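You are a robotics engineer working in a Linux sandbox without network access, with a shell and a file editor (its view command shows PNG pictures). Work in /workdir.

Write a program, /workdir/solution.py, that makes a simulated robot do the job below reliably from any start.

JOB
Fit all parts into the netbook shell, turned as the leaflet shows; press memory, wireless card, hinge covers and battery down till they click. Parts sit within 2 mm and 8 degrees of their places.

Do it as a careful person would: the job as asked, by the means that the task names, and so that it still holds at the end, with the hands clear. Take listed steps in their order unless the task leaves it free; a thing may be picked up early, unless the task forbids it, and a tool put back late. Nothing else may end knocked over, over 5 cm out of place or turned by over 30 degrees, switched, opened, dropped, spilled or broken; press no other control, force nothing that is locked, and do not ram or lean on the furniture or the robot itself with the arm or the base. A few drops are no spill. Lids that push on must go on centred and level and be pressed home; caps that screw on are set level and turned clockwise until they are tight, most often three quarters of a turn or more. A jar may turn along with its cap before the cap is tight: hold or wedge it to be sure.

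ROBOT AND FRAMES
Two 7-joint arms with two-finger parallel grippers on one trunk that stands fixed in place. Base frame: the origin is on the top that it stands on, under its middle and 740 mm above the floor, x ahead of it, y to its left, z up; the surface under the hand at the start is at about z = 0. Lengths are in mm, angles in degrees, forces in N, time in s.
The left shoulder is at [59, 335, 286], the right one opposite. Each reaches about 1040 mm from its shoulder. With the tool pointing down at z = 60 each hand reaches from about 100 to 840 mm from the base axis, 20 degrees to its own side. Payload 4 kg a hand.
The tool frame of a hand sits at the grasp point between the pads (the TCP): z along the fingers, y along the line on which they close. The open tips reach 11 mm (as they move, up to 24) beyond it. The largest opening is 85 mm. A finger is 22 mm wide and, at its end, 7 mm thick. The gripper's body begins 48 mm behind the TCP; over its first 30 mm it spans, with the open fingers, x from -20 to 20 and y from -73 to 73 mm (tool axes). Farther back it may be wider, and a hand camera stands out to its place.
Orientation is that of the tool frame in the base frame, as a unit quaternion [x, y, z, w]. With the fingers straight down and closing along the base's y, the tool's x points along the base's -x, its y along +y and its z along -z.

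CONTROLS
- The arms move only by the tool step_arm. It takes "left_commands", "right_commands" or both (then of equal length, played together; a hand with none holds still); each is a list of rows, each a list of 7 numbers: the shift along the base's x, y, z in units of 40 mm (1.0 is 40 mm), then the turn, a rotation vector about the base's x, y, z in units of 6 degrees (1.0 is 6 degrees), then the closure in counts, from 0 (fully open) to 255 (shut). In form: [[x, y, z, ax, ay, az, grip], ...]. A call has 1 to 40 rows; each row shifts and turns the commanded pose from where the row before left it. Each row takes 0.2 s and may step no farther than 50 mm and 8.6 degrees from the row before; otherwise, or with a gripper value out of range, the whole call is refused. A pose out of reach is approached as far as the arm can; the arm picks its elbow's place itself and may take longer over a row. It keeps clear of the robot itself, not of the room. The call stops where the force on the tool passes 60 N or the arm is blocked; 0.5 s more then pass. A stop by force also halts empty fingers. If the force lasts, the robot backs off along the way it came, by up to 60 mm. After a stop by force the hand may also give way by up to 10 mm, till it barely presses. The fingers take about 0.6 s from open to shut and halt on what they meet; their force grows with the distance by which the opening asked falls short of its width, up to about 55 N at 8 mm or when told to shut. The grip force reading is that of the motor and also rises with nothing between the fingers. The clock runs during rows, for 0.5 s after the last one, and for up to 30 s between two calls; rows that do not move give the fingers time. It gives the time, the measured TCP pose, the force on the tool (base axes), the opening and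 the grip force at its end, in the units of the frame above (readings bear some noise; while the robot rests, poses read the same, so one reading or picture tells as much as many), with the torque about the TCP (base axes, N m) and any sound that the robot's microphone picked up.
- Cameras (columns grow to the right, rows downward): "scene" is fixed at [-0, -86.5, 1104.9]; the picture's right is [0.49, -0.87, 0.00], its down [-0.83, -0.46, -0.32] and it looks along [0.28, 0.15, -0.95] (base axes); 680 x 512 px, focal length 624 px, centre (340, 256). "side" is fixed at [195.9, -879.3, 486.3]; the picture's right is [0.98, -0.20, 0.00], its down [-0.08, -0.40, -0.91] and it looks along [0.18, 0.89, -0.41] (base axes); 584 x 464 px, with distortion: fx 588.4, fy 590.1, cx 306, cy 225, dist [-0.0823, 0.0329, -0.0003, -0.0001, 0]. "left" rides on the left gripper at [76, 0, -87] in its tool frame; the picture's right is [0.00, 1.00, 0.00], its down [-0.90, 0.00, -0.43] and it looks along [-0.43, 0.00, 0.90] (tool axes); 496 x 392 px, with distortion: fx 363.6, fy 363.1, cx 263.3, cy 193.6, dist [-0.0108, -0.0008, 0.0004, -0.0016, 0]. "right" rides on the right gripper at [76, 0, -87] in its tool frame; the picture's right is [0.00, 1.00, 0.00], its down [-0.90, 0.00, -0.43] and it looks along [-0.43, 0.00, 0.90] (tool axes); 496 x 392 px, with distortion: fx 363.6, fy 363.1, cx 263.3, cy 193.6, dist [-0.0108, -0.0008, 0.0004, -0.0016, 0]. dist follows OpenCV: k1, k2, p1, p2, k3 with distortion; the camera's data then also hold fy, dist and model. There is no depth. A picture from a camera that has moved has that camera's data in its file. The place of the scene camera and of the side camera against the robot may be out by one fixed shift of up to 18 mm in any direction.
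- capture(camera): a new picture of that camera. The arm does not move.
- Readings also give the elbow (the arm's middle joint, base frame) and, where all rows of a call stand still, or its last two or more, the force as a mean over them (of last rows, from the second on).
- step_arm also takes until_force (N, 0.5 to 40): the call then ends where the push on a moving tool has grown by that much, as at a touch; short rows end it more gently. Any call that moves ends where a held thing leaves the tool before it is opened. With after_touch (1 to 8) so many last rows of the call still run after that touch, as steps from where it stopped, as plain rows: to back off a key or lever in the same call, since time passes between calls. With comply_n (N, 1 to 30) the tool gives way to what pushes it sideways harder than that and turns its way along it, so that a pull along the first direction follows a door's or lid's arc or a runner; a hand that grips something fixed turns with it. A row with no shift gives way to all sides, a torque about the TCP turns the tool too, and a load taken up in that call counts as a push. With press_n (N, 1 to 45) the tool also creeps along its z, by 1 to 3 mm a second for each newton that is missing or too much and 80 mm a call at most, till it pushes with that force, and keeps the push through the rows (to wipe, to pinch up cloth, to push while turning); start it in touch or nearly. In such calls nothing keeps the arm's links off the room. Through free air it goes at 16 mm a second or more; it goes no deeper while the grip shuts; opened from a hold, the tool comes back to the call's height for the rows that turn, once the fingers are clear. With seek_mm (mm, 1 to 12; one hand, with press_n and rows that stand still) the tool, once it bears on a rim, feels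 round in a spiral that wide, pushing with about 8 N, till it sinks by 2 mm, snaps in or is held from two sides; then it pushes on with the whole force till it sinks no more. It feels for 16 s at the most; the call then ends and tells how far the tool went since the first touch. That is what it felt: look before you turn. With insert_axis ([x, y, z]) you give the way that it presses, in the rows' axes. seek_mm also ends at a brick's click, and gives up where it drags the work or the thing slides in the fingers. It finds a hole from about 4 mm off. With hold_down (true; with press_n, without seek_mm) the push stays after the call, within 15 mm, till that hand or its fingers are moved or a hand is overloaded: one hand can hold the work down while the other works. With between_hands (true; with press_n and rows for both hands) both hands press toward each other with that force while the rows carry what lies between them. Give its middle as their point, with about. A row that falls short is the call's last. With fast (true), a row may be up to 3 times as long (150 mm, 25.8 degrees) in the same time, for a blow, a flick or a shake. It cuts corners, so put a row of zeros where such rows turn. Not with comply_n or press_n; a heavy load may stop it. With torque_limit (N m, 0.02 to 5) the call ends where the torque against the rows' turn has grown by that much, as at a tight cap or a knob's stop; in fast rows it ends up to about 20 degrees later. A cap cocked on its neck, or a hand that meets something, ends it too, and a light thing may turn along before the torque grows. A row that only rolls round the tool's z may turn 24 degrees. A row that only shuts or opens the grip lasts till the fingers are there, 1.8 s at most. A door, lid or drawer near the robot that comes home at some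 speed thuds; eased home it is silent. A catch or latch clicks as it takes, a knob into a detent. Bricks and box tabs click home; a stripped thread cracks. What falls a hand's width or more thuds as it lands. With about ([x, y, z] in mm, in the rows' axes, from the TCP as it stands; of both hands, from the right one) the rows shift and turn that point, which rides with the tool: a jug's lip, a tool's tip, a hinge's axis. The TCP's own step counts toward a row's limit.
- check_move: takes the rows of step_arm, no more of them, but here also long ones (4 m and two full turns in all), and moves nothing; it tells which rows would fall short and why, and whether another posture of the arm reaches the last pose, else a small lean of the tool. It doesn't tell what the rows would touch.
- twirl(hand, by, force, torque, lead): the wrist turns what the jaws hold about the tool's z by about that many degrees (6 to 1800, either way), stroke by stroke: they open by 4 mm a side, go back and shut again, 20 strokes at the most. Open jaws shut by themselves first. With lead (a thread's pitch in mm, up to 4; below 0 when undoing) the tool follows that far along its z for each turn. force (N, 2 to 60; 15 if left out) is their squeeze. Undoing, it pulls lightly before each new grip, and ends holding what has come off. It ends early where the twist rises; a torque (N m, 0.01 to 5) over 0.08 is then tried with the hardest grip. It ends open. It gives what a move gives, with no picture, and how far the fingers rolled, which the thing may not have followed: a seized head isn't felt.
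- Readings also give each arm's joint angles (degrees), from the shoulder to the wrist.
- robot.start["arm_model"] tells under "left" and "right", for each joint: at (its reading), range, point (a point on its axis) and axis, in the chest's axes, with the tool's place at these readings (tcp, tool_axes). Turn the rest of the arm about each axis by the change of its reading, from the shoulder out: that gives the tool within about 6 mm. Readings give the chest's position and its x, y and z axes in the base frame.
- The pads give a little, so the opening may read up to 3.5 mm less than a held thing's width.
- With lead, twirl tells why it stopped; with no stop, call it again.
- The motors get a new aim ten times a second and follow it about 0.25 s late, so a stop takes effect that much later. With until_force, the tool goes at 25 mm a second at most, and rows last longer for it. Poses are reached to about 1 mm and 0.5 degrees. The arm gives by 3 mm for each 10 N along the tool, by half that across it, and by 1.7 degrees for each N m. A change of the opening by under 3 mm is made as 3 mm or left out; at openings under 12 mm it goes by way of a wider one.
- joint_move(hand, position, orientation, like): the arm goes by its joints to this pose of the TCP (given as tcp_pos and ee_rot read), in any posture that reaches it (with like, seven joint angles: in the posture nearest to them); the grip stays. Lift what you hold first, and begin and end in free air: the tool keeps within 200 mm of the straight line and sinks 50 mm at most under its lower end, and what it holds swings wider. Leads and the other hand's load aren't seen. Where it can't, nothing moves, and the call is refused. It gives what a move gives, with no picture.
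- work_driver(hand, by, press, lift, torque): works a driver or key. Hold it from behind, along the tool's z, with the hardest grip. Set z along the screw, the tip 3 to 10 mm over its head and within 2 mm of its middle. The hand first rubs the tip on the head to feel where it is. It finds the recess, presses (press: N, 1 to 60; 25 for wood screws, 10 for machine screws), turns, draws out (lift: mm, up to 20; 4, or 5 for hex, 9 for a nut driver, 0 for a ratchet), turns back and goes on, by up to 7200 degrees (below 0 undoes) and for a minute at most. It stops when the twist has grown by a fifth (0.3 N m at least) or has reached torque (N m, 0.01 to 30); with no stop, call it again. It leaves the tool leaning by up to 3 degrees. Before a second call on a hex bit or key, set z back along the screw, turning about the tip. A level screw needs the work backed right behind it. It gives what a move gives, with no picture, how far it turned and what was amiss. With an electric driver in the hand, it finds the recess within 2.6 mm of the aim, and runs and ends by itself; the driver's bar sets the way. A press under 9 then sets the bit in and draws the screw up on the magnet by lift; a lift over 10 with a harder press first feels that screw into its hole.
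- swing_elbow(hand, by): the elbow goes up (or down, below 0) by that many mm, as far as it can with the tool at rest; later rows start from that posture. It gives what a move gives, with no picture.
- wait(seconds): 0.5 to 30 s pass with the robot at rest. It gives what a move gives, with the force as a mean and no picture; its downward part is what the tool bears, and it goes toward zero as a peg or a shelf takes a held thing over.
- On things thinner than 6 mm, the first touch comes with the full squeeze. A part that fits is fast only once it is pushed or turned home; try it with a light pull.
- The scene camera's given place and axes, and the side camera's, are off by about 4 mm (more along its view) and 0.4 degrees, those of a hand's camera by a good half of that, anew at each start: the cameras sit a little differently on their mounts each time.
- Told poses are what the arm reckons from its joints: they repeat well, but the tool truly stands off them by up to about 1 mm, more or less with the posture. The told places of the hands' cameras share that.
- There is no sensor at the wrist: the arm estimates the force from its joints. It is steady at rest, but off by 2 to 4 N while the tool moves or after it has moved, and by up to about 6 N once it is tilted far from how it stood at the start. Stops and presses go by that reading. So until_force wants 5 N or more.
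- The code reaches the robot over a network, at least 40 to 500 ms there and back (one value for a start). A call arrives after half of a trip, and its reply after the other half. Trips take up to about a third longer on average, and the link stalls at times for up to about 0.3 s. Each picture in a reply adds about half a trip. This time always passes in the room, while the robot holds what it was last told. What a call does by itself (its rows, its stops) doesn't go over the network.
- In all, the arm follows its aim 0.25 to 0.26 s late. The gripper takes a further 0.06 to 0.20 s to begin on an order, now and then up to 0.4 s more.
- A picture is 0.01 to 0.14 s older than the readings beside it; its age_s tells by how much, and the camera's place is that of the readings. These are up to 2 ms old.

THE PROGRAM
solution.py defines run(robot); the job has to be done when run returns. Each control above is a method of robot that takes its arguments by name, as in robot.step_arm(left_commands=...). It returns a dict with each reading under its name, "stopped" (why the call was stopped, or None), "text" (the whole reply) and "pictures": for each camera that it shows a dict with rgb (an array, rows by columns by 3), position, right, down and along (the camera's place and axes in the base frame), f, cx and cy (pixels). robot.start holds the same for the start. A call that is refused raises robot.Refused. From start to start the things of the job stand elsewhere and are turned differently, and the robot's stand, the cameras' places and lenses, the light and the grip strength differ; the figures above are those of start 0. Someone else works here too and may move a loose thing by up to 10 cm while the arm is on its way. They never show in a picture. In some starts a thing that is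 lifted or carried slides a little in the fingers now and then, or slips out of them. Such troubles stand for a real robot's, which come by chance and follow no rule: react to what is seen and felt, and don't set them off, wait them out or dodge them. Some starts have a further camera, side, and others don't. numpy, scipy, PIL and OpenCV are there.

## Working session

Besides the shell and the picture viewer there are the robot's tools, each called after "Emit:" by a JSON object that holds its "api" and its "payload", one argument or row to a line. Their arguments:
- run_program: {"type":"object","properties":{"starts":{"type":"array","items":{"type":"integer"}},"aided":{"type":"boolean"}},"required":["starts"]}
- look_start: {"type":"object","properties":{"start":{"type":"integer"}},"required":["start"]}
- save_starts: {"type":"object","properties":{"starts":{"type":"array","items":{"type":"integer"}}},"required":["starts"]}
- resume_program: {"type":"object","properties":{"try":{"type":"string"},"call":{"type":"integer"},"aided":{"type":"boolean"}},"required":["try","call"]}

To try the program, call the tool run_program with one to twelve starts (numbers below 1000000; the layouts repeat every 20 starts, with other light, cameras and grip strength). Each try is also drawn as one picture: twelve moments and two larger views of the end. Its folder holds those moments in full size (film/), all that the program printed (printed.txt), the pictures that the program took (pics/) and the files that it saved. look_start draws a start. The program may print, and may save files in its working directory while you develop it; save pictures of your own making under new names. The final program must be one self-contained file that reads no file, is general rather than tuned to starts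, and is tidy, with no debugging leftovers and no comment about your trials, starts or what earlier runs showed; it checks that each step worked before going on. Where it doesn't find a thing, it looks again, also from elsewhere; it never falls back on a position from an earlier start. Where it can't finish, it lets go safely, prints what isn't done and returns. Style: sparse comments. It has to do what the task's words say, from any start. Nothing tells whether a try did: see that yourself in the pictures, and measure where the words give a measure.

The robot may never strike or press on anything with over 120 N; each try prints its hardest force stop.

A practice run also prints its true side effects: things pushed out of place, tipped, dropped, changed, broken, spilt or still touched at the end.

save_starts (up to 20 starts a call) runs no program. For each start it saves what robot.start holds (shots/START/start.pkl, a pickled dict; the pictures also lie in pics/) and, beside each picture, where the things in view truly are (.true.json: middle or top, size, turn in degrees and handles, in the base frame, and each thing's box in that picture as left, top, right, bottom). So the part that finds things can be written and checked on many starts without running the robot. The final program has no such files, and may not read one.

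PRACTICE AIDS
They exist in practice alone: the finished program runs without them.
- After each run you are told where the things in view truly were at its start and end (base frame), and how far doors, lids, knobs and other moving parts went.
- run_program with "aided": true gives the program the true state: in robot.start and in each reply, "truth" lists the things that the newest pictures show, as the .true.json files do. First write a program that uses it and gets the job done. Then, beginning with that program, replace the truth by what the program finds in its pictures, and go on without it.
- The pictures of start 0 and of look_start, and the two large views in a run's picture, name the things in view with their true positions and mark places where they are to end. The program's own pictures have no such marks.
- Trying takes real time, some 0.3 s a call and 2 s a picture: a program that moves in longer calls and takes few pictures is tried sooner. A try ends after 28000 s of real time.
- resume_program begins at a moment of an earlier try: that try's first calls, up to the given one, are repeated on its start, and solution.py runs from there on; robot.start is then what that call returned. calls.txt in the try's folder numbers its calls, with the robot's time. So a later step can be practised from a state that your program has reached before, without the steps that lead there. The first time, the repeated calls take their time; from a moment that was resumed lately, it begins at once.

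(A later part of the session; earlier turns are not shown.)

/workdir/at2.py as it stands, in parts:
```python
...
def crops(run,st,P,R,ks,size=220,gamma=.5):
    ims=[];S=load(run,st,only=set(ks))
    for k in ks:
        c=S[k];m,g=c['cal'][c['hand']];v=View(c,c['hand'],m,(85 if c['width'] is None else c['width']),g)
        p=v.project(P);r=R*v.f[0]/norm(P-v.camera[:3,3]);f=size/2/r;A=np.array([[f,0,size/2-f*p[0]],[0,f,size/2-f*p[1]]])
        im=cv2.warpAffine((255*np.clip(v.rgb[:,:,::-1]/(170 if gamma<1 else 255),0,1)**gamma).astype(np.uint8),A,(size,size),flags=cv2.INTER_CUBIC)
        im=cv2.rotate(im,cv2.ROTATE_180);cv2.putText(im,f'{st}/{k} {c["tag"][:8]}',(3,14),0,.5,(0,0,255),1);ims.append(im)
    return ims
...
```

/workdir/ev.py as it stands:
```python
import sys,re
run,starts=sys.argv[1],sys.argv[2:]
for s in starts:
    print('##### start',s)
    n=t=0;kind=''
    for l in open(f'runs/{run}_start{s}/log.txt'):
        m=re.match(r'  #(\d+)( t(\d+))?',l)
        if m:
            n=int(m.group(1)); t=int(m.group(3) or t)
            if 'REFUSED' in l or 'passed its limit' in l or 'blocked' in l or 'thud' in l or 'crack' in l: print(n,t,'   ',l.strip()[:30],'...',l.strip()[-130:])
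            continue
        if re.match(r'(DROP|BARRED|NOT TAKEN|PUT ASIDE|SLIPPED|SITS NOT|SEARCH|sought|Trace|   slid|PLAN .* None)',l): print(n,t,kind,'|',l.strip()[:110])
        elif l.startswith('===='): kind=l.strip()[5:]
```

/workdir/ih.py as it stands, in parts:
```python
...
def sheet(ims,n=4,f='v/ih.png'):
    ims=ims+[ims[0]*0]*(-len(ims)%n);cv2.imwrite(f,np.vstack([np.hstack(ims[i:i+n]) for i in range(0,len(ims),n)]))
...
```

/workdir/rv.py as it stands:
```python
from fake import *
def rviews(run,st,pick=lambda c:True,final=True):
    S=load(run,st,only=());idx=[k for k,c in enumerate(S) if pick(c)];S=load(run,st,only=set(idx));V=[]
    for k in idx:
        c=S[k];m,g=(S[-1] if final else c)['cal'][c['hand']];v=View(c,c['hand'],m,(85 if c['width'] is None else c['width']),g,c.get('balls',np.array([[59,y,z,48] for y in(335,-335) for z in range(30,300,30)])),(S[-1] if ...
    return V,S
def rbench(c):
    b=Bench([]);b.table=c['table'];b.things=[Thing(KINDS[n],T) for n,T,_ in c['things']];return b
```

Emit:
{"api": "run_program", "payload": {
  "starts": [60,68,66,70,72,73,74,75,76,77]
}}

```text
start 60: the program ran to its end; ended at 2197 s after 1319 calls; force stops 0; side effects: none; picture: runs/019_start60/film.png
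truly, at the start (base frame, mm): green main board middle [451.0, 347.0, 16.0], turned -20.0 degrees; coin cell middle [196.0, 315.0, 18.0], turned -90.0 degrees; copper heat sink middle [415.0, 186.0, 14.0], turned 170.0 degrees; flat fan middle [327.0, 321.0, 14.0], turned -101.0 degrees; port board middle [409.0, -254.0, 19.0], turned -136.0 degrees; flash drive middle [436.0, -205.0, 13.0], turned -94.0 degrees; card reader middle [351.0, -198.0, 14.0], turned -110.0 degrees; charging inlet middle [339.0, -298.0, 16.0], turned -109.0 degrees; netbook speaker middle [126.0, 272.0, 8.0], turned -176.0 degrees; drive buffer middle [462.0, -327.0, 15.0], turned 0.0 degrees; lid hinge middle [483.0, 7.0, 14.0], turned 2.0 degrees; netbook speaker middle [44.0, 83.0, 8.0], turned -50.0 degrees; drive buffer middle [492.0, -363.0, 7.0], turned -107.0 degrees; lid hinge middle [274.0, -279.0, 17.0], turned 80.0 degrees; blue memory module middle [256.0, 290.0, 17.0], turned -90.0 degrees; wireless card middle [259.0, 200.0, 17.0], turned -84.0 degrees
truly, at the end (base frame, mm): green main board middle [346.0, 51.0, 22.0], turned -90.0 degrees; coin cell middle [322.0, 83.0, 20.0], turned -126.0 degrees; copper heat sink middle [363.0, 73.0, 23.0], turned 90.0 degrees; flat fan middle [363.0, -54.0, 17.0], turned -180.0 degrees; port board middle [330.0, -103.0, 20.0], turned -89.0 degrees; flash drive middle [290.0, -56.0, 16.0], turned -90.0 degrees; card reader middle [282.0, 49.0, 17.0], turned -90.0 degrees; charging inlet middle [374.0, -118.0, 19.0], turned 90.0 degrees; netbook speaker middle [283.0, 113.0, 19.0], turned 90.0 degrees; drive buffer middle [290.0, -20.0, 18.0], turned 68.0 degrees; lid hinge middle [415.0, 112.0, 20.0], turned 90.0 degrees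; netbook speaker middle [283.0, -116.0, 19.0], turned 90.0 degrees; drive buffer middle [290.0, -92.0, 18.0], turned -67.0 degrees; lid hinge middle [416.0, -115.0, 20.0], turned 90.0 degrees; blue memory module middle [322.0, 27.0, 20.0], turned -90.0 degrees; wireless card middle [368.0, 5.0, 20.0], turned -90.0 degrees
All parts are fitted, and those that click are pressed home.

start 68: the program ran to its end; ended at 2742 s after 1603 calls; force stops 0; side effects: none; picture: runs/019_start68/film.png
truly, at the start (base frame, mm): green main board middle [444.0, 332.0, 18.0], turned 142.0 degrees; coin cell middle [196.0, 315.0, 18.0], turned -90.0 degrees; copper heat sink middle [326.0, 192.0, 14.0], turned 76.0 degrees; flat fan middle [321.0, 305.0, 14.0], turned -86.0 degrees; port board middle [469.0, -229.0, 14.0], turned -180.0 degrees; flash drive middle [448.0, -173.0, 13.0], turned 89.0 degrees; card reader middle [385.0, -195.0, 14.0], turned 117.0 degrees; charging inlet middle [296.0, -304.0, 16.0], turned -80.0 degrees; netbook speaker middle [44.0, 115.0, 8.0], turned -114.0 degrees; drive buffer middle [475.0, -334.0, 15.0], turned 11.0 degrees; lid hinge middle [333.0, -199.0, 17.0], turned 7.0 degrees; netbook speaker middle [107.0, 124.0, 8.0], turned 87.0 degrees; drive buffer middle [298.0, -336.0, 15.0], turned 57.0 degrees; lid hinge middle [270.0, -164.0, 17.0], turned -176.0 degrees; blue memory module middle [256.0, 290.0, 17.0], turned -90.0 degrees; wireless card middle [259.0, 200.0, 17.0], turned -84.0 degrees
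truly, at the end (base frame, mm): green main board middle [348.0, 53.0, 22.0], turned -90.0 degrees; coin cell middle [324.0, 85.0, 20.0], turned 86.0 degrees; copper heat sink middle [365.0, 75.0, 23.0], turned 90.0 degrees; flat fan middle [364.0, -52.0, 17.0], turned -91.0 degrees; port board middle [330.0, -101.0, 20.0], turned -91.0 degrees; flash drive middle [291.0, -54.0, 16.0], turned -91.0 degrees; card reader middle [283.0, 51.0, 17.0], turned 89.0 degrees; charging inlet middle [374.0, -117.0, 19.0], turned -91.0 degrees; netbook speaker middle [283.0, -113.0, 19.0], turned -91.0 degrees; drive buffer middle [305.0, -97.0, 16.0], turned 57.0 degrees; lid hinge middle [416.0, -114.0, 20.0], turned 89.0 degrees; netbook speaker middle [286.0, 115.0, 19.0], turned 89.0 degrees; drive buffer middle [291.0, -18.0, 18.0], turned 134.0 degrees; lid hinge middle [419.0, 114.0, 20.0], turned -91.0 degrees; blue memory module middle [324.0, 29.0, 20.0], turned -90.0 degrees; wireless card middle [369.0, 7.0, 20.0], turned -89.0 degrees
Not done: drive buffer not fitted

start 66: the program ran to its end; ended at 1380 s after 1010 calls; force stops 0; side effects: none; picture: runs/019_start66/film.png
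truly, at the start (base frame, mm): green main board middle [487.0, 252.0, 15.0], turned 174.0 degrees; coin cell middle [246.0, 215.0, 18.0], turned -90.0 degrees; copper heat sink middle [380.0, 85.0, 14.0], turned -178.0 degrees; flat fan middle [371.0, 205.0, 14.0], turned -86.0 degrees; port board middle [334.0, -433.0, 14.0], turned -20.0 degrees; flash drive middle [486.0, -305.0, 13.0], turned -94.0 degrees; card reader middle [428.0, -284.0, 14.0], turned 5.0 degrees; charging inlet middle [446.0, -466.0, 8.0], turned -76.0 degrees; netbook speaker middle [180.0, 94.0, 8.0], turned 55.0 degrees; drive buffer middle [325.0, -358.0, 15.0], turned 179.0 degrees; lid hinge middle [371.0, -311.0, 17.0], turned 82.0 degrees; netbook speaker middle [135.0, 142.0, 8.0], turned -177.0 degrees; drive buffer middle [413.0, -412.0, 15.0], turned 134.0 degrees; lid hinge middle [501.0, -463.0, 14.0], turned 132.0 degrees; blue memory module middle [306.0, 190.0, 17.0], turned -90.0 degrees; wireless card middle [309.0, 100.0, 17.0], turned -84.0 degrees
truly, at the end (base frame, mm): green main board middle [396.0, -47.0, 22.0], turned -90.0 degrees; coin cell middle [372.0, -15.0, 20.0], turned 114.0 degrees; copper heat sink middle [413.0, -25.0, 23.0], turned -90.0 degrees; flat fan middle [413.0, -152.0, 17.0], turned -90.0 degrees; port board middle [380.0, -202.0, 20.0], turned -90.0 degrees; flash drive middle [340.0, -154.0, 16.0], turned -90.0 degrees; card reader middle [333.0, -49.0, 17.0], turned 90.0 degrees; charging inlet middle [424.0, -217.0, 19.0], turned -90.0 degrees; netbook speaker middle [334.0, 14.0, 19.0], turned 90.0 degrees; drive buffer middle [340.0, -118.0, 18.0], turned -112.0 degrees; lid hinge middle [467.0, 14.0, 20.0], turned 90.0 degrees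; netbook speaker middle [333.0, -214.0, 19.0], turned 90.0 degrees; drive buffer middle [340.0, -190.0, 18.0], turned 167.0 degrees; lid hinge middle [466.0, -214.0, 20.0], turned 90.0 degrees; blue memory module middle [372.0, -71.0, 20.0], turned -90.0 degrees; wireless card middle [418.0, -93.0, 20.0], turned -90.0 degrees
All parts are fitted, and those that click are pressed home.

start 70: the program ran to its end; ended at 2105 s after 1312 calls; force stops 0; side effects: none; picture: runs/019_start70/film.png
truly, at the start (base frame, mm): green main board middle [486.0, 259.0, 21.0], turned 10.0 degrees; coin cell middle [246.0, 265.0, 18.0], turned -90.0 degrees; copper heat sink middle [444.0, 125.0, 14.0], turned 3.0 degrees; flat fan middle [360.0, 238.0, 14.0], turned 96.0 degrees; port board middle [415.0, -304.0, 14.0], turned -168.0 degrees; flash drive middle [486.0, -255.0, 13.0], turned -94.0 degrees; card reader middle [419.0, -242.0, 14.0], turned -83.0 degrees; charging inlet middle [501.0, -398.0, 16.0], turned 37.0 degrees; netbook speaker middle [180.0, 125.0, 8.0], turned 102.0 degrees; drive buffer middle [363.0, -331.0, 15.0], turned 45.0 degrees; lid hinge middle [349.0, -240.0, 17.0], turned -95.0 degrees; netbook speaker middle [194.0, 179.0, 8.0], turned -66.0 degrees; drive buffer middle [334.0, -350.0, 15.0], turned 50.0 degrees; lid hinge middle [428.0, -415.0, 14.0], turned 48.0 degrees; blue memory module middle [306.0, 240.0, 17.0], turned -90.0 degrees; wireless card middle [309.0, 150.0, 17.0], turned -84.0 degrees
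truly, at the end (base frame, mm): green main board middle [395.0, 3.0, 22.0], turned -90.0 degrees; coin cell middle [371.0, 35.0, 20.0], turned -128.0 degrees; copper heat sink middle [412.0, 25.0, 23.0], turned 90.0 degrees; flat fan middle [412.0, -102.0, 17.0], turned 90.0 degrees; port board middle [379.0, -152.0, 20.0], turned -90.0 degrees; flash drive middle [338.0, -105.0, 16.0], turned -90.0 degrees; card reader middle [330.0, 0.0, 17.0], turned -90.0 degrees; charging inlet middle [423.0, -168.0, 19.0], turned 90.0 degrees; netbook speaker middle [331.0, 64.0, 19.0], turned 90.0 degrees; drive buffer middle [339.0, -69.0, 18.0], turned -85.0 degrees; lid hinge middle [465.0, 64.0, 20.0], turned -90.0 degrees; netbook speaker middle [332.0, -164.0, 19.0], turned -90.0 degrees; drive buffer middle [338.0, -141.0, 18.0], turned 157.0 degrees; lid hinge middle [465.0, -164.0, 20.0], turned 90.0 degrees; blue memory module middle [371.0, -21.0, 20.0], turned -90.0 degrees; wireless card middle [417.0, -43.0, 20.0], turned -90.0 degrees
All parts are fitted, and those that click are pressed home.

start 72: the program ran to its end; ended at 2312 s after 1291 calls; force stops 0; side effects: none; picture: runs/019_start72/film.png
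truly, at the start (base frame, mm): green main board middle [435.0, 273.0, 20.0], turned -3.0 degrees; coin cell middle [196.0, 315.0, 18.0], turned -90.0 degrees; copper heat sink middle [323.0, 212.0, 14.0], turned -95.0 degrees; flat fan middle [321.0, 305.0, 14.0], turned -86.0 degrees; port board middle [475.0, -350.0, 15.0], turned -94.0 degrees; flash drive middle [436.0, -205.0, 13.0], turned -94.0 degrees; card reader middle [357.0, -170.0, 14.0], turned 5.0 degrees; charging inlet middle [385.0, -373.0, 9.0], turned 66.0 degrees; netbook speaker middle [68.0, 52.0, 8.0], turned -152.0 degrees; drive buffer middle [288.0, -357.0, 5.0], turned 0.0 degrees; lid hinge middle [306.0, -171.0, 17.0], turned -165.0 degrees; netbook speaker middle [135.0, 80.0, 8.0], turned 50.0 degrees; drive buffer middle [491.0, -297.0, 7.0], turned 9.0 degrees; lid hinge middle [286.0, -313.0, 17.0], turned 76.0 degrees; blue memory module middle [256.0, 290.0, 17.0], turned -90.0 degrees; wireless card middle [259.0, 200.0, 17.0], turned -84.0 degrees
truly, at the end (base frame, mm): green main board middle [347.0, 53.0, 22.0], turned -90.0 degrees; coin cell middle [323.0, 85.0, 20.0], turned -108.0 degrees; copper heat sink middle [363.0, 75.0, 23.0], turned -89.0 degrees; flat fan middle [364.0, -52.0, 17.0], turned -90.0 degrees; port board middle [332.0, -102.0, 20.0], turned -88.0 degrees; flash drive middle [291.0, -56.0, 16.0], turned -90.0 degrees; card reader middle [282.0, 50.0, 17.0], turned 90.0 degrees; charging inlet middle [375.0, -117.0, 19.0], turned -90.0 degrees; netbook speaker middle [284.0, -114.0, 19.0], turned 91.0 degrees; drive buffer middle [290.0, -20.0, 18.0], turned -138.0 degrees; lid hinge middle [416.0, 114.0, 20.0], turned -90.0 degrees; netbook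 speaker middle [283.0, 114.0, 19.0], turned 90.0 degrees; drive buffer middle [290.0, -91.0, 18.0], turned 89.0 degrees; lid hinge middle [417.0, -114.0, 20.0], turned 90.0 degrees; blue memory module middle [323.0, 29.0, 20.0], turned -90.0 degrees; wireless card middle [369.0, 7.0, 20.0], turned -90.0 degrees
All parts are fitted, and those that click are pressed home.

start 73: the program ran to its end; ended at 1646 s after 1131 calls; force stops 0; side effects: none; picture: runs/019_start73/film.png
truly, at the start (base frame, mm): green main board middle [469.0, 255.0, 23.0], turned -90.0 degrees; coin cell middle [246.0, 315.0, 18.0], turned -90.0 degrees; copper heat sink middle [373.0, 212.0, 14.0], turned -95.0 degrees; flat fan middle [371.0, 305.0, 14.0], turned -86.0 degrees; port board middle [546.0, -279.0, 11.0], turned 123.0 degrees; flash drive middle [486.0, -205.0, 13.0], turned -94.0 degrees; card reader middle [419.0, -192.0, 14.0], turned -83.0 degrees; charging inlet middle [333.0, -311.0, 16.0], turned 134.0 degrees; netbook speaker middle [181.0, 333.0, 8.0], turned -156.0 degrees; drive buffer middle [415.0, -349.0, 15.0], turned 127.0 degrees; lid hinge middle [370.0, -221.0, 17.0], turned 86.0 degrees; netbook speaker middle [245.0, 132.0, 16.0], turned 136.0 degrees; drive buffer middle [532.0, -361.0, 7.0], turned -16.0 degrees; lid hinge middle [412.0, -307.0, 17.0], turned -45.0 degrees; blue memory module middle [306.0, 290.0, 17.0], turned -90.0 degrees; wireless card middle [309.0, 200.0, 17.0], turned -84.0 degrees
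truly, at the end (base frame, mm): green main board middle [396.0, 52.0, 22.0], turned -90.0 degrees; coin cell middle [372.0, 84.0, 20.0], turned -111.0 degrees; copper heat sink middle [413.0, 74.0, 23.0], turned -90.0 degrees; flat fan middle [413.0, -53.0, 17.0], turned -90.0 degrees; port board middle [380.0, -103.0, 20.0], turned -90.0 degrees; flash drive middle [340.0, -56.0, 16.0], turned -90.0 degrees; card reader middle [332.0, 49.0, 17.0], turned -90.0 degrees; charging inlet middle [424.0, -118.0, 19.0], turned -90.0 degrees; netbook speaker middle [333.0, -115.0, 19.0], turned -90.0 degrees; drive buffer middle [339.0, -20.0, 18.0], turned 0.0 degrees; lid hinge middle [465.0, 113.0, 20.0], turned 91.0 degrees; netbook speaker middle [333.0, 113.0, 19.0], turned 90.0 degrees; drive buffer middle [339.0, -92.0, 18.0], turned 22.0 degrees; lid hinge middle [466.0, -115.0, 20.0], turned -90.0 degrees; blue memory module middle [372.0, 28.0, 20.0], turned -90.0 degrees; wireless card middle [418.0, 6.0, 20.0], turned -90.0 degrees
All parts are fitted, and those that click are pressed home.

start 74: the program ran to its end; ended at 1938 s after 1368 calls; force stops 0; side effects: none; picture: runs/019_start74/film.png
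truly, at the start (base frame, mm): green main board middle [515.0, 276.0, 19.0], turned -54.0 degrees; coin cell middle [246.0, 265.0, 18.0], turned -90.0 degrees; copper heat sink middle [366.0, 143.0, 14.0], turned 0.0 degrees; flat fan middle [371.0, 255.0, 14.0], turned -86.0 degrees; port board middle [523.0, -335.0, 14.0], turned 175.0 degrees; flash drive middle [480.0, -242.0, 13.0], turned 115.0 degrees; card reader middle [419.0, -242.0, 14.0], turned -83.0 degrees; charging inlet middle [385.0, -360.0, 16.0], turned 36.0 degrees; netbook speaker middle [173.0, 115.0, 8.0], turned -167.0 degrees; drive buffer middle [395.0, -408.0, 7.0], turned -115.0 degrees; lid hinge middle [343.0, -263.0, 17.0], turned -159.0 degrees; netbook speaker middle [130.0, -8.0, 8.0], turned 23.0 degrees; drive buffer middle [515.0, -399.0, 15.0], turned 142.0 degrees; lid hinge middle [331.0, -366.0, 17.0], turned 143.0 degrees; blue memory module middle [306.0, 240.0, 17.0], turned -90.0 degrees; wireless card middle [309.0, 150.0, 17.0], turned -84.0 degrees
truly, at the end (base frame, mm): green main board middle [395.0, 4.0, 22.0], turned -90.0 degrees; coin cell middle [371.0, 36.0, 20.0], turned -110.0 degrees; copper heat sink middle [412.0, 26.0, 23.0], turned -90.0 degrees; flat fan middle [413.0, -102.0, 17.0], turned -90.0 degrees; port board middle [380.0, -152.0, 20.0], turned -90.0 degrees; flash drive middle [340.0, -105.0, 16.0], turned -90.0 degrees; card reader middle [331.0, 0.0, 17.0], turned 90.0 degrees; charging inlet middle [424.0, -167.0, 19.0], turned 90.0 degrees; netbook speaker middle [332.0, 64.0, 19.0], turned 90.0 degrees; drive buffer middle [340.0, -69.0, 18.0], turned -67.0 degrees; lid hinge middle [465.0, 64.0, 20.0], turned -90.0 degrees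; netbook speaker middle [333.0, -164.0, 19.0], turned 90.0 degrees; drive buffer middle [340.0, -141.0, 18.0], turned 175.0 degrees; lid hinge middle [466.0, -164.0, 20.0], turned -90.0 degrees; blue memory module middle [371.0, -20.0, 20.0], turned -90.0 degrees; wireless card middle [417.0, -42.0, 20.0], turned -92.0 degrees
All parts are fitted, and those that click are pressed home.

start 75: the program ran to its end; ended at 3962 s after 2526 calls; force stops 0; side effects: none; picture: runs/019_start75/film.png
truly, at the start (base frame, mm): green main board middle [517.0, 79.0, 19.0], turned 76.0 degrees; coin cell middle [246.0, 65.0, 18.0], turned -90.0 degrees; copper heat sink middle [373.0, -38.0, 14.0], turned -95.0 degrees; flat fan middle [371.0, 55.0, 14.0], turned -86.0 degrees; port board middle [441.0, -528.0, 14.0], turned -164.0 degrees; flash drive middle [486.0, -455.0, 13.0], turned -94.0 degrees; card reader middle [419.0, -415.0, 14.0], turned -26.0 degrees; charging inlet middle [313.0, -555.0, 16.0], turned -78.0 degrees; netbook speaker middle [152.0, 59.0, 8.0], turned -7.0 degrees; drive buffer middle [410.0, -585.0, 15.0], turned -133.0 degrees; lid hinge middle [349.0, -440.0, 17.0], turned -95.0 degrees; netbook speaker middle [154.0, -316.0, 8.0], turned 17.0 degrees; drive buffer middle [344.0, -563.0, 15.0], turned 99.0 degrees; lid hinge middle [314.0, -500.0, 17.0], turned -152.0 degrees; blue memory module middle [306.0, 40.0, 17.0], turned -90.0 degrees; wireless card middle [309.0, -50.0, 17.0], turned -84.0 degrees
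truly, at the end (base frame, mm): green main board middle [396.0, -196.0, 22.0], turned -90.0 degrees; coin cell middle [373.0, -164.0, 20.0], turned 82.0 degrees; copper heat sink middle [413.0, -174.0, 23.0], turned -90.0 degrees; flat fan middle [413.0, -300.0, 17.0], turned -90.0 degrees; port board middle [380.0, -350.0, 20.0], turned -90.0 degrees; flash drive middle [340.0, -304.0, 16.0], turned -90.0 degrees; card reader middle [332.0, -198.0, 17.0], turned 90.0 degrees; charging inlet middle [424.0, -366.0, 19.0], turned -90.0 degrees; netbook speaker middle [333.0, -362.0, 19.0], turned -90.0 degrees; drive buffer middle [339.0, -340.0, 18.0], turned -108.0 degrees; lid hinge middle [475.0, -126.0, 25.0], turned -90.0 degrees; netbook speaker middle [333.0, -135.0, 19.0], turned 90.0 degrees; drive buffer middle [340.0, -267.0, 18.0], turned 124.0 degrees; lid hinge middle [465.0, -362.0, 20.0], turned -90.0 degrees; blue memory module middle [372.0, -220.0, 20.0], turned -90.0 degrees; wireless card middle [358.0, -129.0, 28.0], turned 86.0 degrees
Not done: wireless card not fitted; hinge not fitted; hinge cover not fitted

start 76: the program ran to its end; ended at 2090 s after 1129 calls; force stops 0; side effects: none; picture: runs/019_start76/film.png
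truly, at the start (base frame, mm): green main board middle [508.0, 228.0, 20.0], turned -173.0 degrees; coin cell middle [246.0, 215.0, 18.0], turned -90.0 degrees; copper heat sink middle [373.0, 112.0, 14.0], turned -95.0 degrees; flat fan middle [389.0, 228.0, 14.0], turned -105.0 degrees; port board middle [392.0, -463.0, 12.0], turned 52.0 degrees; flash drive middle [499.0, -320.0, 13.0], turned -111.0 degrees; card reader middle [408.0, -281.0, 14.0], turned -65.0 degrees; charging inlet middle [538.0, -463.0, 8.0], turned 5.0 degrees; netbook speaker middle [249.0, 32.0, 16.0], turned -24.0 degrees; drive buffer middle [485.0, -429.0, 15.0], turned -122.0 degrees; lid hinge middle [349.0, -290.0, 17.0], turned -95.0 degrees; netbook speaker middle [182.0, 38.0, 8.0], turned 8.0 degrees; drive buffer middle [510.0, -464.0, 7.0], turned -3.0 degrees; lid hinge middle [330.0, -360.0, 17.0], turned -113.0 degrees; blue memory module middle [306.0, 190.0, 17.0], turned -90.0 degrees; wireless card middle [309.0, 100.0, 17.0], turned -84.0 degrees
truly, at the end (base frame, mm): green main board middle [396.0, -46.0, 22.0], turned -90.0 degrees; coin cell middle [372.0, -14.0, 20.0], turned -34.0 degrees; copper heat sink middle [413.0, -25.0, 23.0], turned -90.0 degrees; flat fan middle [413.0, -152.0, 17.0], turned -180.0 degrees; port board middle [380.0, -201.0, 20.0], turned -90.0 degrees; flash drive middle [341.0, -154.0, 16.0], turned -90.0 degrees; card reader middle [332.0, -50.0, 17.0], turned -90.0 degrees; charging inlet middle [424.0, -217.0, 19.0], turned 90.0 degrees; netbook speaker middle [333.0, 15.0, 19.0], turned -90.0 degrees; drive buffer middle [340.0, -119.0, 18.0], turned -120.0 degrees; lid hinge middle [466.0, 15.0, 20.0], turned -90.0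 degrees; netbook speaker middle [333.0, -213.0, 19.0], turned -90.0 degrees; drive buffer middle [340.0, -191.0, 18.0], turned 36.0 degrees; lid hinge middle [467.0, -214.0, 20.0], turned -90.0 degrees; blue memory module middle [372.0, -70.0, 20.0], turned -90.0 degrees; wireless card middle [418.0, -92.0, 20.0], turned -90.0 degrees
All parts are fitted, and those that click are pressed home.

start 77: the program ran to its end; ended at 2743 s after 1687 calls; force stops 0; side effects: none; picture: runs/019_start77/film.png
truly, at the start (base frame, mm): green main board middle [469.0, 205.0, 23.0], turned -90.0 degrees; coin cell middle [246.0, 265.0, 18.0], turned -90.0 degrees; copper heat sink middle [373.0, 162.0, 14.0], turned -95.0 degrees; flat fan middle [384.0, 289.0, 14.0], turned 174.0 degrees; port board middle [475.0, -408.0, 12.0], turned 48.0 degrees; flash drive middle [486.0, -255.0, 13.0], turned -94.0 degrees; card reader middle [419.0, -242.0, 14.0], turned -83.0 degrees; charging inlet middle [511.0, -338.0, 16.0], turned -28.0 degrees; netbook speaker middle [184.0, 132.0, 8.0], turned -94.0 degrees; drive buffer middle [465.0, -354.0, 15.0], turned 5.0 degrees; lid hinge middle [349.0, -240.0, 17.0], turned -95.0 degrees; netbook speaker middle [160.0, -30.0, 8.0], turned -56.0 degrees; drive buffer middle [406.0, -285.0, 15.0], turned 0.0 degrees; lid hinge middle [533.0, -383.0, 14.0], turned -179.0 degrees; blue memory module middle [306.0, 240.0, 17.0], turned -90.0 degrees; wireless card middle [309.0, 150.0, 17.0], turned -84.0 degrees
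truly, at the end (base frame, mm): green main board middle [396.0, 2.0, 22.0], turned -90.0 degrees; coin cell middle [372.0, 34.0, 20.0], turned -115.0 degrees; copper heat sink middle [412.0, 23.0, 23.0], turned -90.0 degrees; flat fan middle [413.0, -103.0, 17.0], turned 90.0 degrees; port board middle [380.0, -153.0, 20.0], turned -90.0 degrees; flash drive middle [340.0, -106.0, 16.0], turned -90.0 degrees; card reader middle [332.0, -1.0, 17.0], turned -90.0 degrees; charging inlet middle [424.0, -168.0, 19.0], turned -90.0 degrees; netbook speaker middle [333.0, 63.0, 19.0], turned -90.0 degrees; drive buffer middle [340.0, -142.0, 18.0], turned 47.0 degrees; lid hinge middle [466.0, 63.0, 20.0], turned -91.0 degrees; netbook speaker middle [333.0, -165.0, 19.0], turned -90.0 degrees; drive buffer middle [340.0, -70.0, 18.0], turned 78.0 degrees; lid hinge middle [466.0, -165.0, 20.0], turned -90.0 degrees; blue memory module middle [372.0, -22.0, 20.0], turned -90.0 degrees; wireless card middle [418.0, -44.0, 20.0], turned -90.0 degrees
All parts are fitted, and those that click are pressed home.
```

```bash
cd /workdir && export OMP_NUM_THREADS=1 OPENBLAS_NUM_THREADS=1 && for s in 60 68 66 70 72 73 74 75 76 77; do echo -n "$s: drops $(grep -c '^DROP' runs/019_start$s/log.txt) slipped $(grep -c '^SLIPPED' runs/019_start$s/log.txt) aside $(grep -c '^PUT ASIDE' runs/019_start$s/log.txt) search $(grep -c '^SEARCH' runs/019_start$s/log.txt) nottaken $(grep -c '^NOT TAKEN' runs/019_start$s/log.txt) tb $(grep -c Traceback runs/019_start$s/log.txt); "; echo; done; python3 ev.py 019 68 75 2>/dev/null | cut -c1-150 | grep -v " slid " | head -90
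```

```text
60: drops 9 slipped 10 aside 0 search 0 nottaken 1 tb 0; 
68: drops 9 slipped 9 aside 0 search 2 nottaken 0 tb 0; 
66: drops 4 slipped 4 aside 0 search 0 nottaken 1 tb 0; 
70: drops 8 slipped 8 aside 1 search 0 nottaken 0 tb 0; 
72: drops 7 slipped 7 aside 0 search 0 nottaken 1 tb 0; 
73: drops 4 slipped 4 aside 0 search 0 nottaken 0 tb 0; 
74: drops 10 slipped 10 aside 0 search 0 nottaken 0 tb 0; 
75: drops 7 slipped 7 aside 3 search 10 nottaken 2 tb 0; 
76: drops 5 slipped 5 aside 0 search 0 nottaken 1 tb 0; 
77: drops 13 slipped 13 aside 0 search 4 nottaken 0 tb 0; 
##### start 68
176 342 FILL card reader | DROP card reader
178 346 FILL card reader | SLIPPED
240 439 FILL flash drive | DROP flash drive
242 443 FILL flash drive | SLIPPED
386 689 FILL drive buffer | DROP drive buffer
388 693 FILL drive buffer | SLIPPED
484 864 FILL drive buffer | DROP drive buffer
486 869 FILL drive buffer | SLIPPED
499 884 FILL drive buffer | PLAN drive buffer None
517 912 FILL drive buffer | PLAN drive buffer None
526 928 FILL drive buffer | PLAN drive buffer None
544 960 FILL drive buffer | PLAN drive buffer None
553 977 FILL drive buffer | PLAN drive buffer None
629 1124 FILL coin cell | DROP coin cell
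631 1128 FILL coin cell | SLIPPED
674 1204 FILL coin cell | SEARCH coin cell
757 1351 FILL coin cell | SEARCH coin cell
875 1533 FILL memory module | DROP memory module
877 1537 FILL memory module | SLIPPED
918 1602 FILL memory module | DROP memory module
920 1606 FILL memory module | SLIPPED
1070 1857 FILL hinge | DROP hinge
1072 1862 FILL hinge | SLIPPED
1218 2099 FILL hinge cover | DROP hinge cover
1220 2102 FILL hinge cover | SLIPPED
1390 2367 FILL drive buffer | PLAN drive buffer None
1408 2396 FILL drive buffer | PLAN drive buffer None
1417 2413 FILL drive buffer | PLAN drive buffer None
1436 2445 FILL drive buffer | PLAN drive buffer None
1445 2463 FILL drive buffer | PLAN drive buffer None
1525 2604 FILL drive buffer | PLAN drive buffer None
1543 2632 FILL drive buffer | PLAN drive buffer None
1552 2647 FILL drive buffer | PLAN drive buffer None
1570 2675 FILL drive buffer | PLAN drive buffer None
1579 2691 FILL drive buffer | PLAN drive buffer None
##### start 75
297 510 FILL charging inlet | DROP charging inlet
299 514 FILL charging inlet | SLIPPED
359 596 FILL drive buffer | DROP drive buffer
361 601 FILL drive buffer | SLIPPED
437 722 FILL main board | DROP main board
439 726 FILL main board | SLIPPED
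506 827 FILL coin cell | DROP coin cell
508 830 FILL coin cell | SLIPPED
530 861 FILL coin cell | NOT TAKEN
611 980 FILL wireless card | NOT TAKEN
632 1011 FILL wireless card | DROP wireless card
634 1014 FILL wireless card | SLIPPED
692 1106 FILL wireless card | SEARCH wireless card
809 1278 FILL wireless card | SEARCH wireless card
1002 1625 FILL fan | DROP fan
1004 1630 FILL fan | SLIPPED
1077 1724 FILL hinge | DROP hinge
1079 1729 FILL hinge | SLIPPED
1179 1881 FILL hinge | sought 24.10215204366419 [ 2.95 -0.93 24.1 ] [-2.2 -3.3  7. ]
1199 1917 FILL hinge | sought 23.40379471516232 [-2.43  2.76 23.4 ] [-1.1 -2.3  8.3]
1200 1919 FILL hinge | PUT ASIDE
1276 2040 FILL hinge | sought 22.342695993159936 [-2.07  5.28 22.34] [-4.6 -2.7 10.7]
1297 2079 FILL hinge | sought 18.89738335182048 [ 3.09  1.97 18.9 ] [-3.5 -2.1  8.5]
1298 2080 FILL hinge | PUT ASIDE
1368 2192 FILL hinge | sought 17.160192610333674 [ 2.03 -7.25 17.16] [-2.1 -2.9  2.7]
1389 2230 FILL hinge | sought 23.142131397351164 [-0.41  6.42 23.14] [-2.3 -0.4  9.7]
1390 2231 FILL hinge | PUT ASIDE
1656 2647 FILL wireless card | SEARCH wireless card
1717 2741 FILL wireless card | SEARCH wireless card
1814 2893 FILL hinge | SEARCH hinge
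1893 3018 FILL hinge | SEARCH hinge
2050 3256 FILL wireless card | SEARCH wireless card
2143 3398 FILL wireless card | SEARCH wireless card
2296 3607 FILL hinge | SEARCH hinge
2372 3724 FILL hinge | SEARCH hinge
```

```bash
cd /workdir && export OMP_NUM_THREADS=1 OPENBLAS_NUM_THREADS=1 && cat at2.py; grep -n "pic " runs/019_start68/log.txt | awk '{n=substr($2,2)+0} n>=484 && n<=503' ; grep -n "pic " runs/019_start75/log.txt | awk '{n=substr($2,2)+0} (n>=626 && n<=692) || (n>=1079 && n<=1200)' | awk '{print $2,$4,$5,$6,$7,$8}' | tr '\n' ';'
```

```text
# at2.py run start x y z radius pics : brightened crops
from ih import *
def crops(run,st,P,R,ks,size=220,gamma=.5):
    ims=[];S=load(run,st,only=set(ks))
    for k in ks:
        c=S[k];m,g=c['cal'][c['hand']];v=View(c,c['hand'],m,(85 if c['width'] is None else c['width']),g)
        p=v.project(P);r=R*v.f[0]/norm(P-v.camera[:3,3]);f=size/2/r;A=np.array([[f,0,size/2-f*p[0]],[0,f,size/2-f*p[1]]])
        im=cv2.warpAffine((255*np.clip(v.rgb[:,:,::-1]/(170 if gamma<1 else 255),0,1)**gamma).astype(np.uint8),A,(size,size),flags=cv2.INTER_CUBIC)
        im=cv2.rotate(im,cv2.ROTATE_180);cv2.putText(im,f'{st}/{k} {c["tag"][:8]}',(3,14),0,.5,(0,0,255),1);ims.append(im)
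    return ims
if __name__=='__main__':
    a=sys.argv;sheet(crops(int(a[1]),int(a[2]),np.array(a[3:6],float),float(a[6]),[int(k) for k in a[7:]]),5)
727:  #493 pic 108 right inspect drive buffer
730:  #496 pic 109 right inspect drive buffer
733:  #499 pic 110 right inspect drive buffer
740:  #502 pic 111 right near
#641 145 right inspect wireless card;#644 146 right inspect wireless card;#647 147 right inspect wireless card;#650 148 right near  ;#653 149 right near  ;#656 150 right near  ;#659 151 right inspect wireless card;#662 152 right inspect wireless card;#665 153 right inspect wireless card;#668 154 right near  ;#671 155 right near  ;#674 156 right near  ;#677 157 right inspect wireless card;#680 158 right inspect wireless card;#683 159 right inspect wireless card;#686 160 right near  ;#689 161 right near  ;#692 162 right near  ;#1086 268 right inspect hinge ;#1089 269 right inspect hinge ;#1092 270 right inspect hinge ;#1095 271 right near  ;#1098 272 right near  ;#1101 273 right near  ;#1104 274 right inspect hinge ;#1107 275 right inspect hinge ;#1111 276 right inspect hinge ;#1114 277 right near  ;#1117 278 right near  ;#1120 279 right near  ;#1123 280 right inspect hinge ;#1126 281 right inspect hinge ;#1129 282 right inspect hinge ;#1133 283 right pregrasp  ;#1142 284 right carry  ;#1144 285 right hover  ;#1146 286 right hover  ;#1148 287 right hover  ;#1150 288 right hover  ;#1152 289 right hover  ;#1154 290 right hover  ;#1156 291 right hover  ;#1162 292 right carry  ;#1164 293 right hover  ;#1166 294 right hover  ;#1168 295 right hover  ;#1170 296 right hover  ;#1172 297 right hover  ;#1174 298 right hover  ;#1176 299 right hover  ;#1183 300 right carry  ;#1185 301 right hover  ;#1187 302 right hover  ;#1189 303 right hover  ;#1191 304 right hover  ;#1193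 305 right hover  ;#1195 306 right hover  ;#1197 307 right hover  ;
```

```bash
cd /workdir && export OMP_NUM_THREADS=1 OPENBLAS_NUM_THREADS=1 && python3 - <<'EOF'
from at2 import *
ims=crops(19,68,np.array([305,-97,16.]),45,[108,109,110,111,112],260,1)+crops(19,75,np.array([358,-129,28.]),45,[145,146,147,151,152],260,1)+crops(19,75,np.array([468,-135,25.]),60,[268,269,270,280,281,282,283,284,285,291],260,1)
sheet(ims,5)
EOF
sed -n '/#1123 pic/,/#1160 /p' runs/019_start75/log.txt | cut -c1-170 | grep -v "check\|step"
```

```text
  #1123 pic 280 right inspect hinge
  #1126 pic 281 right inspect hinge
  #1129 pic 282 right inspect hinge
study hinge 3 ('hinge', array([ 314.17, -500.38,   18.27]), 0, 'c0.90 e0.55 q1.46')
PLAN hinge ('right', 0, np.float64(2.6), 14, 4.0, 0.0, 'seat', array([ 0.  ,  0.  , 31.48]), 0, 0)
  #1133 pic 283 right pregrasp
touch up hinge s0.58 n879 [ 0.04 -0.08 -0.01 -0.02 -0.02  0.23]
touch up hinge s0.72 n191 [ 0.08 -0.47 -0.67 -0.04 -0.03  0.18]
at grasp [-0.3   0.1   0.22  0.01  0.26  0.01]
  #1142 pic 284 right carry
in hand s0.51 n108 [ 0.12 -0.27 -0.01 -0.35 -0.03 -0.21]
   free s0.52 n108 [ 0.11 -0.53 -0.43 -0.84 -0.03 -0.21]
shell s0.55 n700 [ 0.04 -0.52 -0.42  0.03 -0.08  0.04]
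  #1144 pic 285 right hover
in hand s0.47 n108 [ 0.11 -0.43  0.02 -0.71  0.07  0.14]
   free s0.50 n108 [ 0.08 -0.77 -0.46 -1.4   0.05  0.16]
shell s0.58 n700 [-0.1  -0.07  0.19 -0.   -0.    0.03]
off [ 1.31 -0.4  14.83] [ 1.44  0.48 15.03]
  #1146 pic 286 right hover
in hand s0.41 n108 [ 0.09 -0.55  0.14 -0.62  0.07  0.06]
   free s0.47 n108 [ 0.08 -0.81 -0.37 -1.69  0.06  0.17]
shell s0.57 n700 [-0.04  0.23 -0.19  0.01 -0.01 -0.01]
off [ 1.35  0.1  14.75] [ 1.41  0.21 14.83]
  #1148 pic 287 right hover
in hand s0.39 n108 [ 0.02 -0.81  0.08 -0.17  0.08  0.13]
   free s0.45 n108 [ 0.05 -0.83 -0.38 -1.78  0.09  0.26]
shell s0.57 n700 [-0.19 -0.26 -0.02  0.   -0.    0.01]
off [ 1.41  0.1  14.66] [ 1.55  0.3  14.94]
  #1150 pic 288 right hover
in hand s0.39 n108 [ 0.02 -0.88  0.06 -0.05  0.07  0.09]
   free s0.44 n108 [ 0.06 -0.81 -0.36 -1.79  0.08  0.22]
shell s0.56 n700 [ 0.21 -0.05  0.18 -0.01  0.   -0.02]
off [ 1.56  0.18 14.69] [ 1.69  0.36 14.9 ]
  #1152 pic 289 right hover
in hand s0.39 n108 [ 0.03 -0.8   0.08 -0.19  0.06  0.06]
   free s0.45 n108 [ 0.07 -0.7  -0.2  -1.69  0.08  0.22]
shell s0.57 n700 [ 0.01  0.22 -0.17  0.   -0.01  0.02]
off [ 1.76  0.2  14.58] [ 1.96  0.5  14.75]
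  #1154 pic 290 right hover
in hand s0.41 n108 [ 0.   -0.84  0.09 -0.17  0.06  0.05]
   free s0.48 n108 [ 0.04 -0.8  -0.31 -1.86  0.08  0.25]
shell s0.59 n700 [-0.04 -0.07  0.02 -0.01  0.01  0.  ]
off [ 1.99  0.18 14.6 ] [ 2.18  0.47 14.82]
  #1156 pic 291 right hover
in hand s0.44 n108 [ 0.05 -0.6   0.16 -0.75  0.06  0.03]
   free s0.49 n108 [ 0.03 -0.86 -0.38 -1.91  0.08  0.23]
shell s0.58 n700 [-0.16  0.13 -0.03  0.01 -0.01  0.02]
off [ 2.48  0.23 14.71] [ 2.65  0.53 14.94]
down 24.210445119468112 [ 2.71  0.2  24.21] [-2.4 -1.5  1.9]
```

View /workdir/v/a.png

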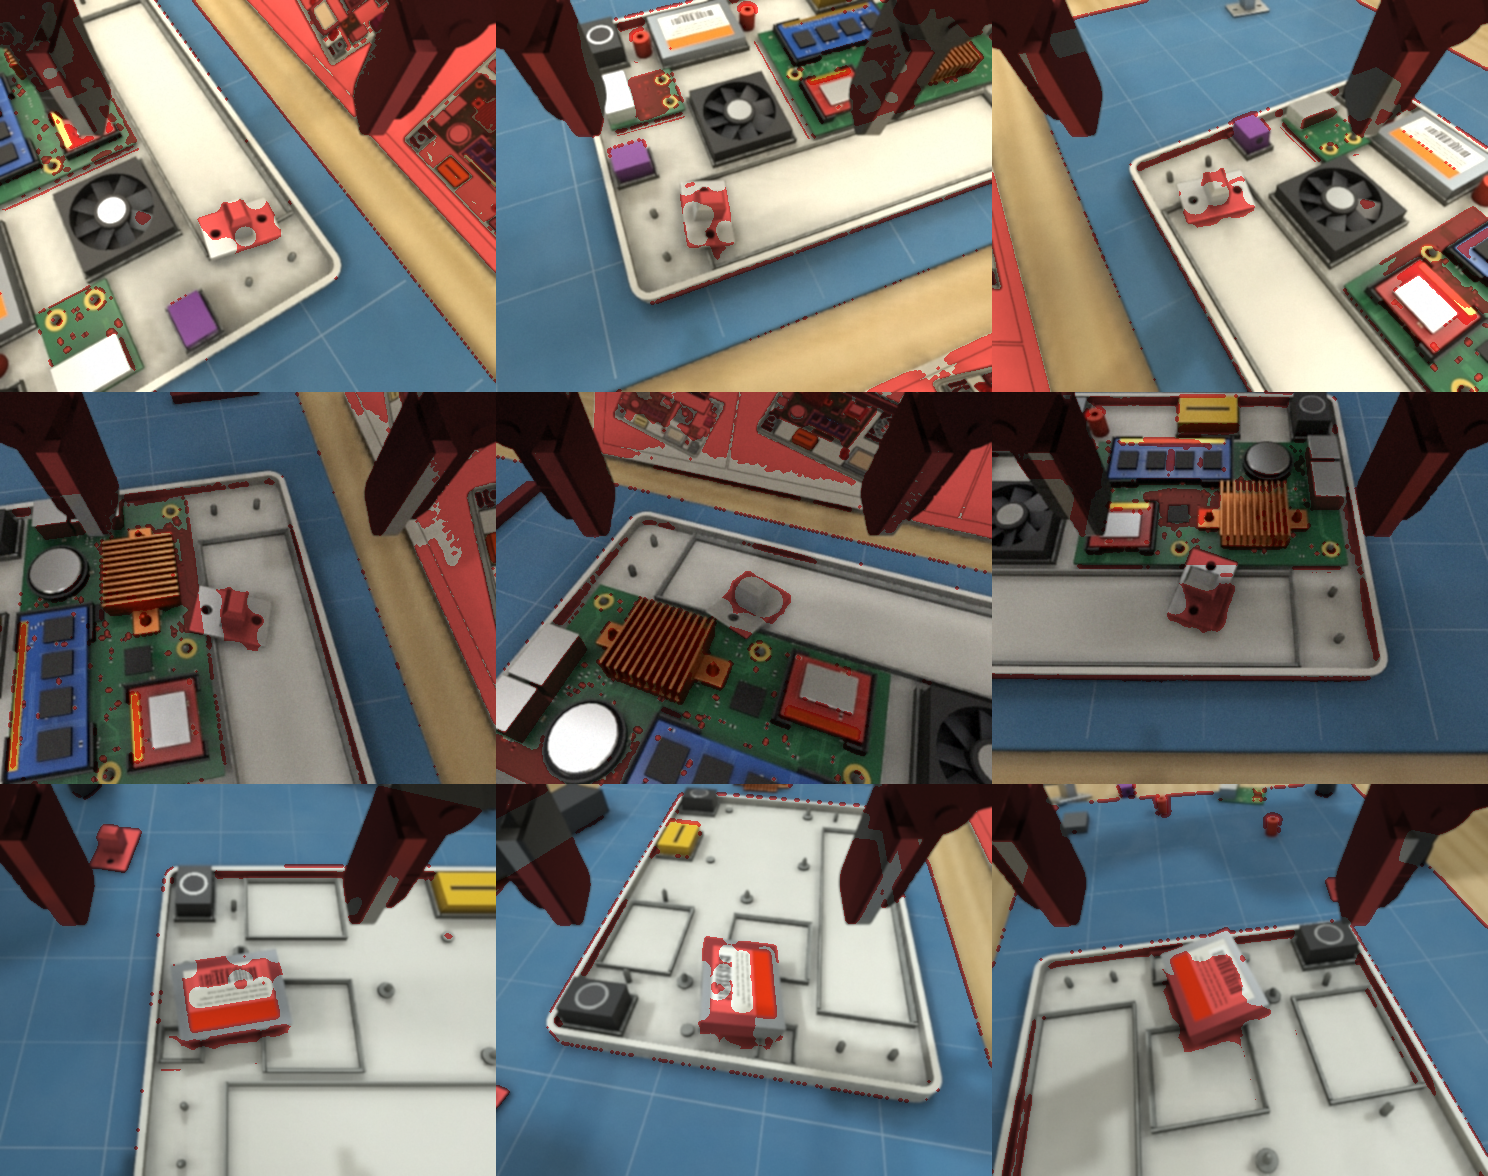

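```bash
cd /workdir && grep -n "def sheet" -A4 ih.py sv.py; ls -lt v/*.png | head -3
```

```text
ih.py:17:def sheet(ims,n=4,f='v/ih.png'):
ih.py-18-    ims=ims+[ims[0]*0]*(-len(ims)%n);cv2.imwrite(f,np.vstack([np.hstack(ims[i:i+n]) for i in range(0,len(ims),n)]))
ih.py-19-if __name__=='__main__':
ih.py-20-    sheet(show(int(sys.argv[1]),int(sys.argv[2]),[int(k) for k in sys.argv[4:]],name=sys.argv[3]))
-rw-r--r-- 1 agent agent 1586684 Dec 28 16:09 v/ih.png
-rw-r--r-- 1 agent agent 2611587 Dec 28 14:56 v/b.png
-rw-r--r-- 1 agent agent 2557564 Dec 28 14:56 v/a.png
```

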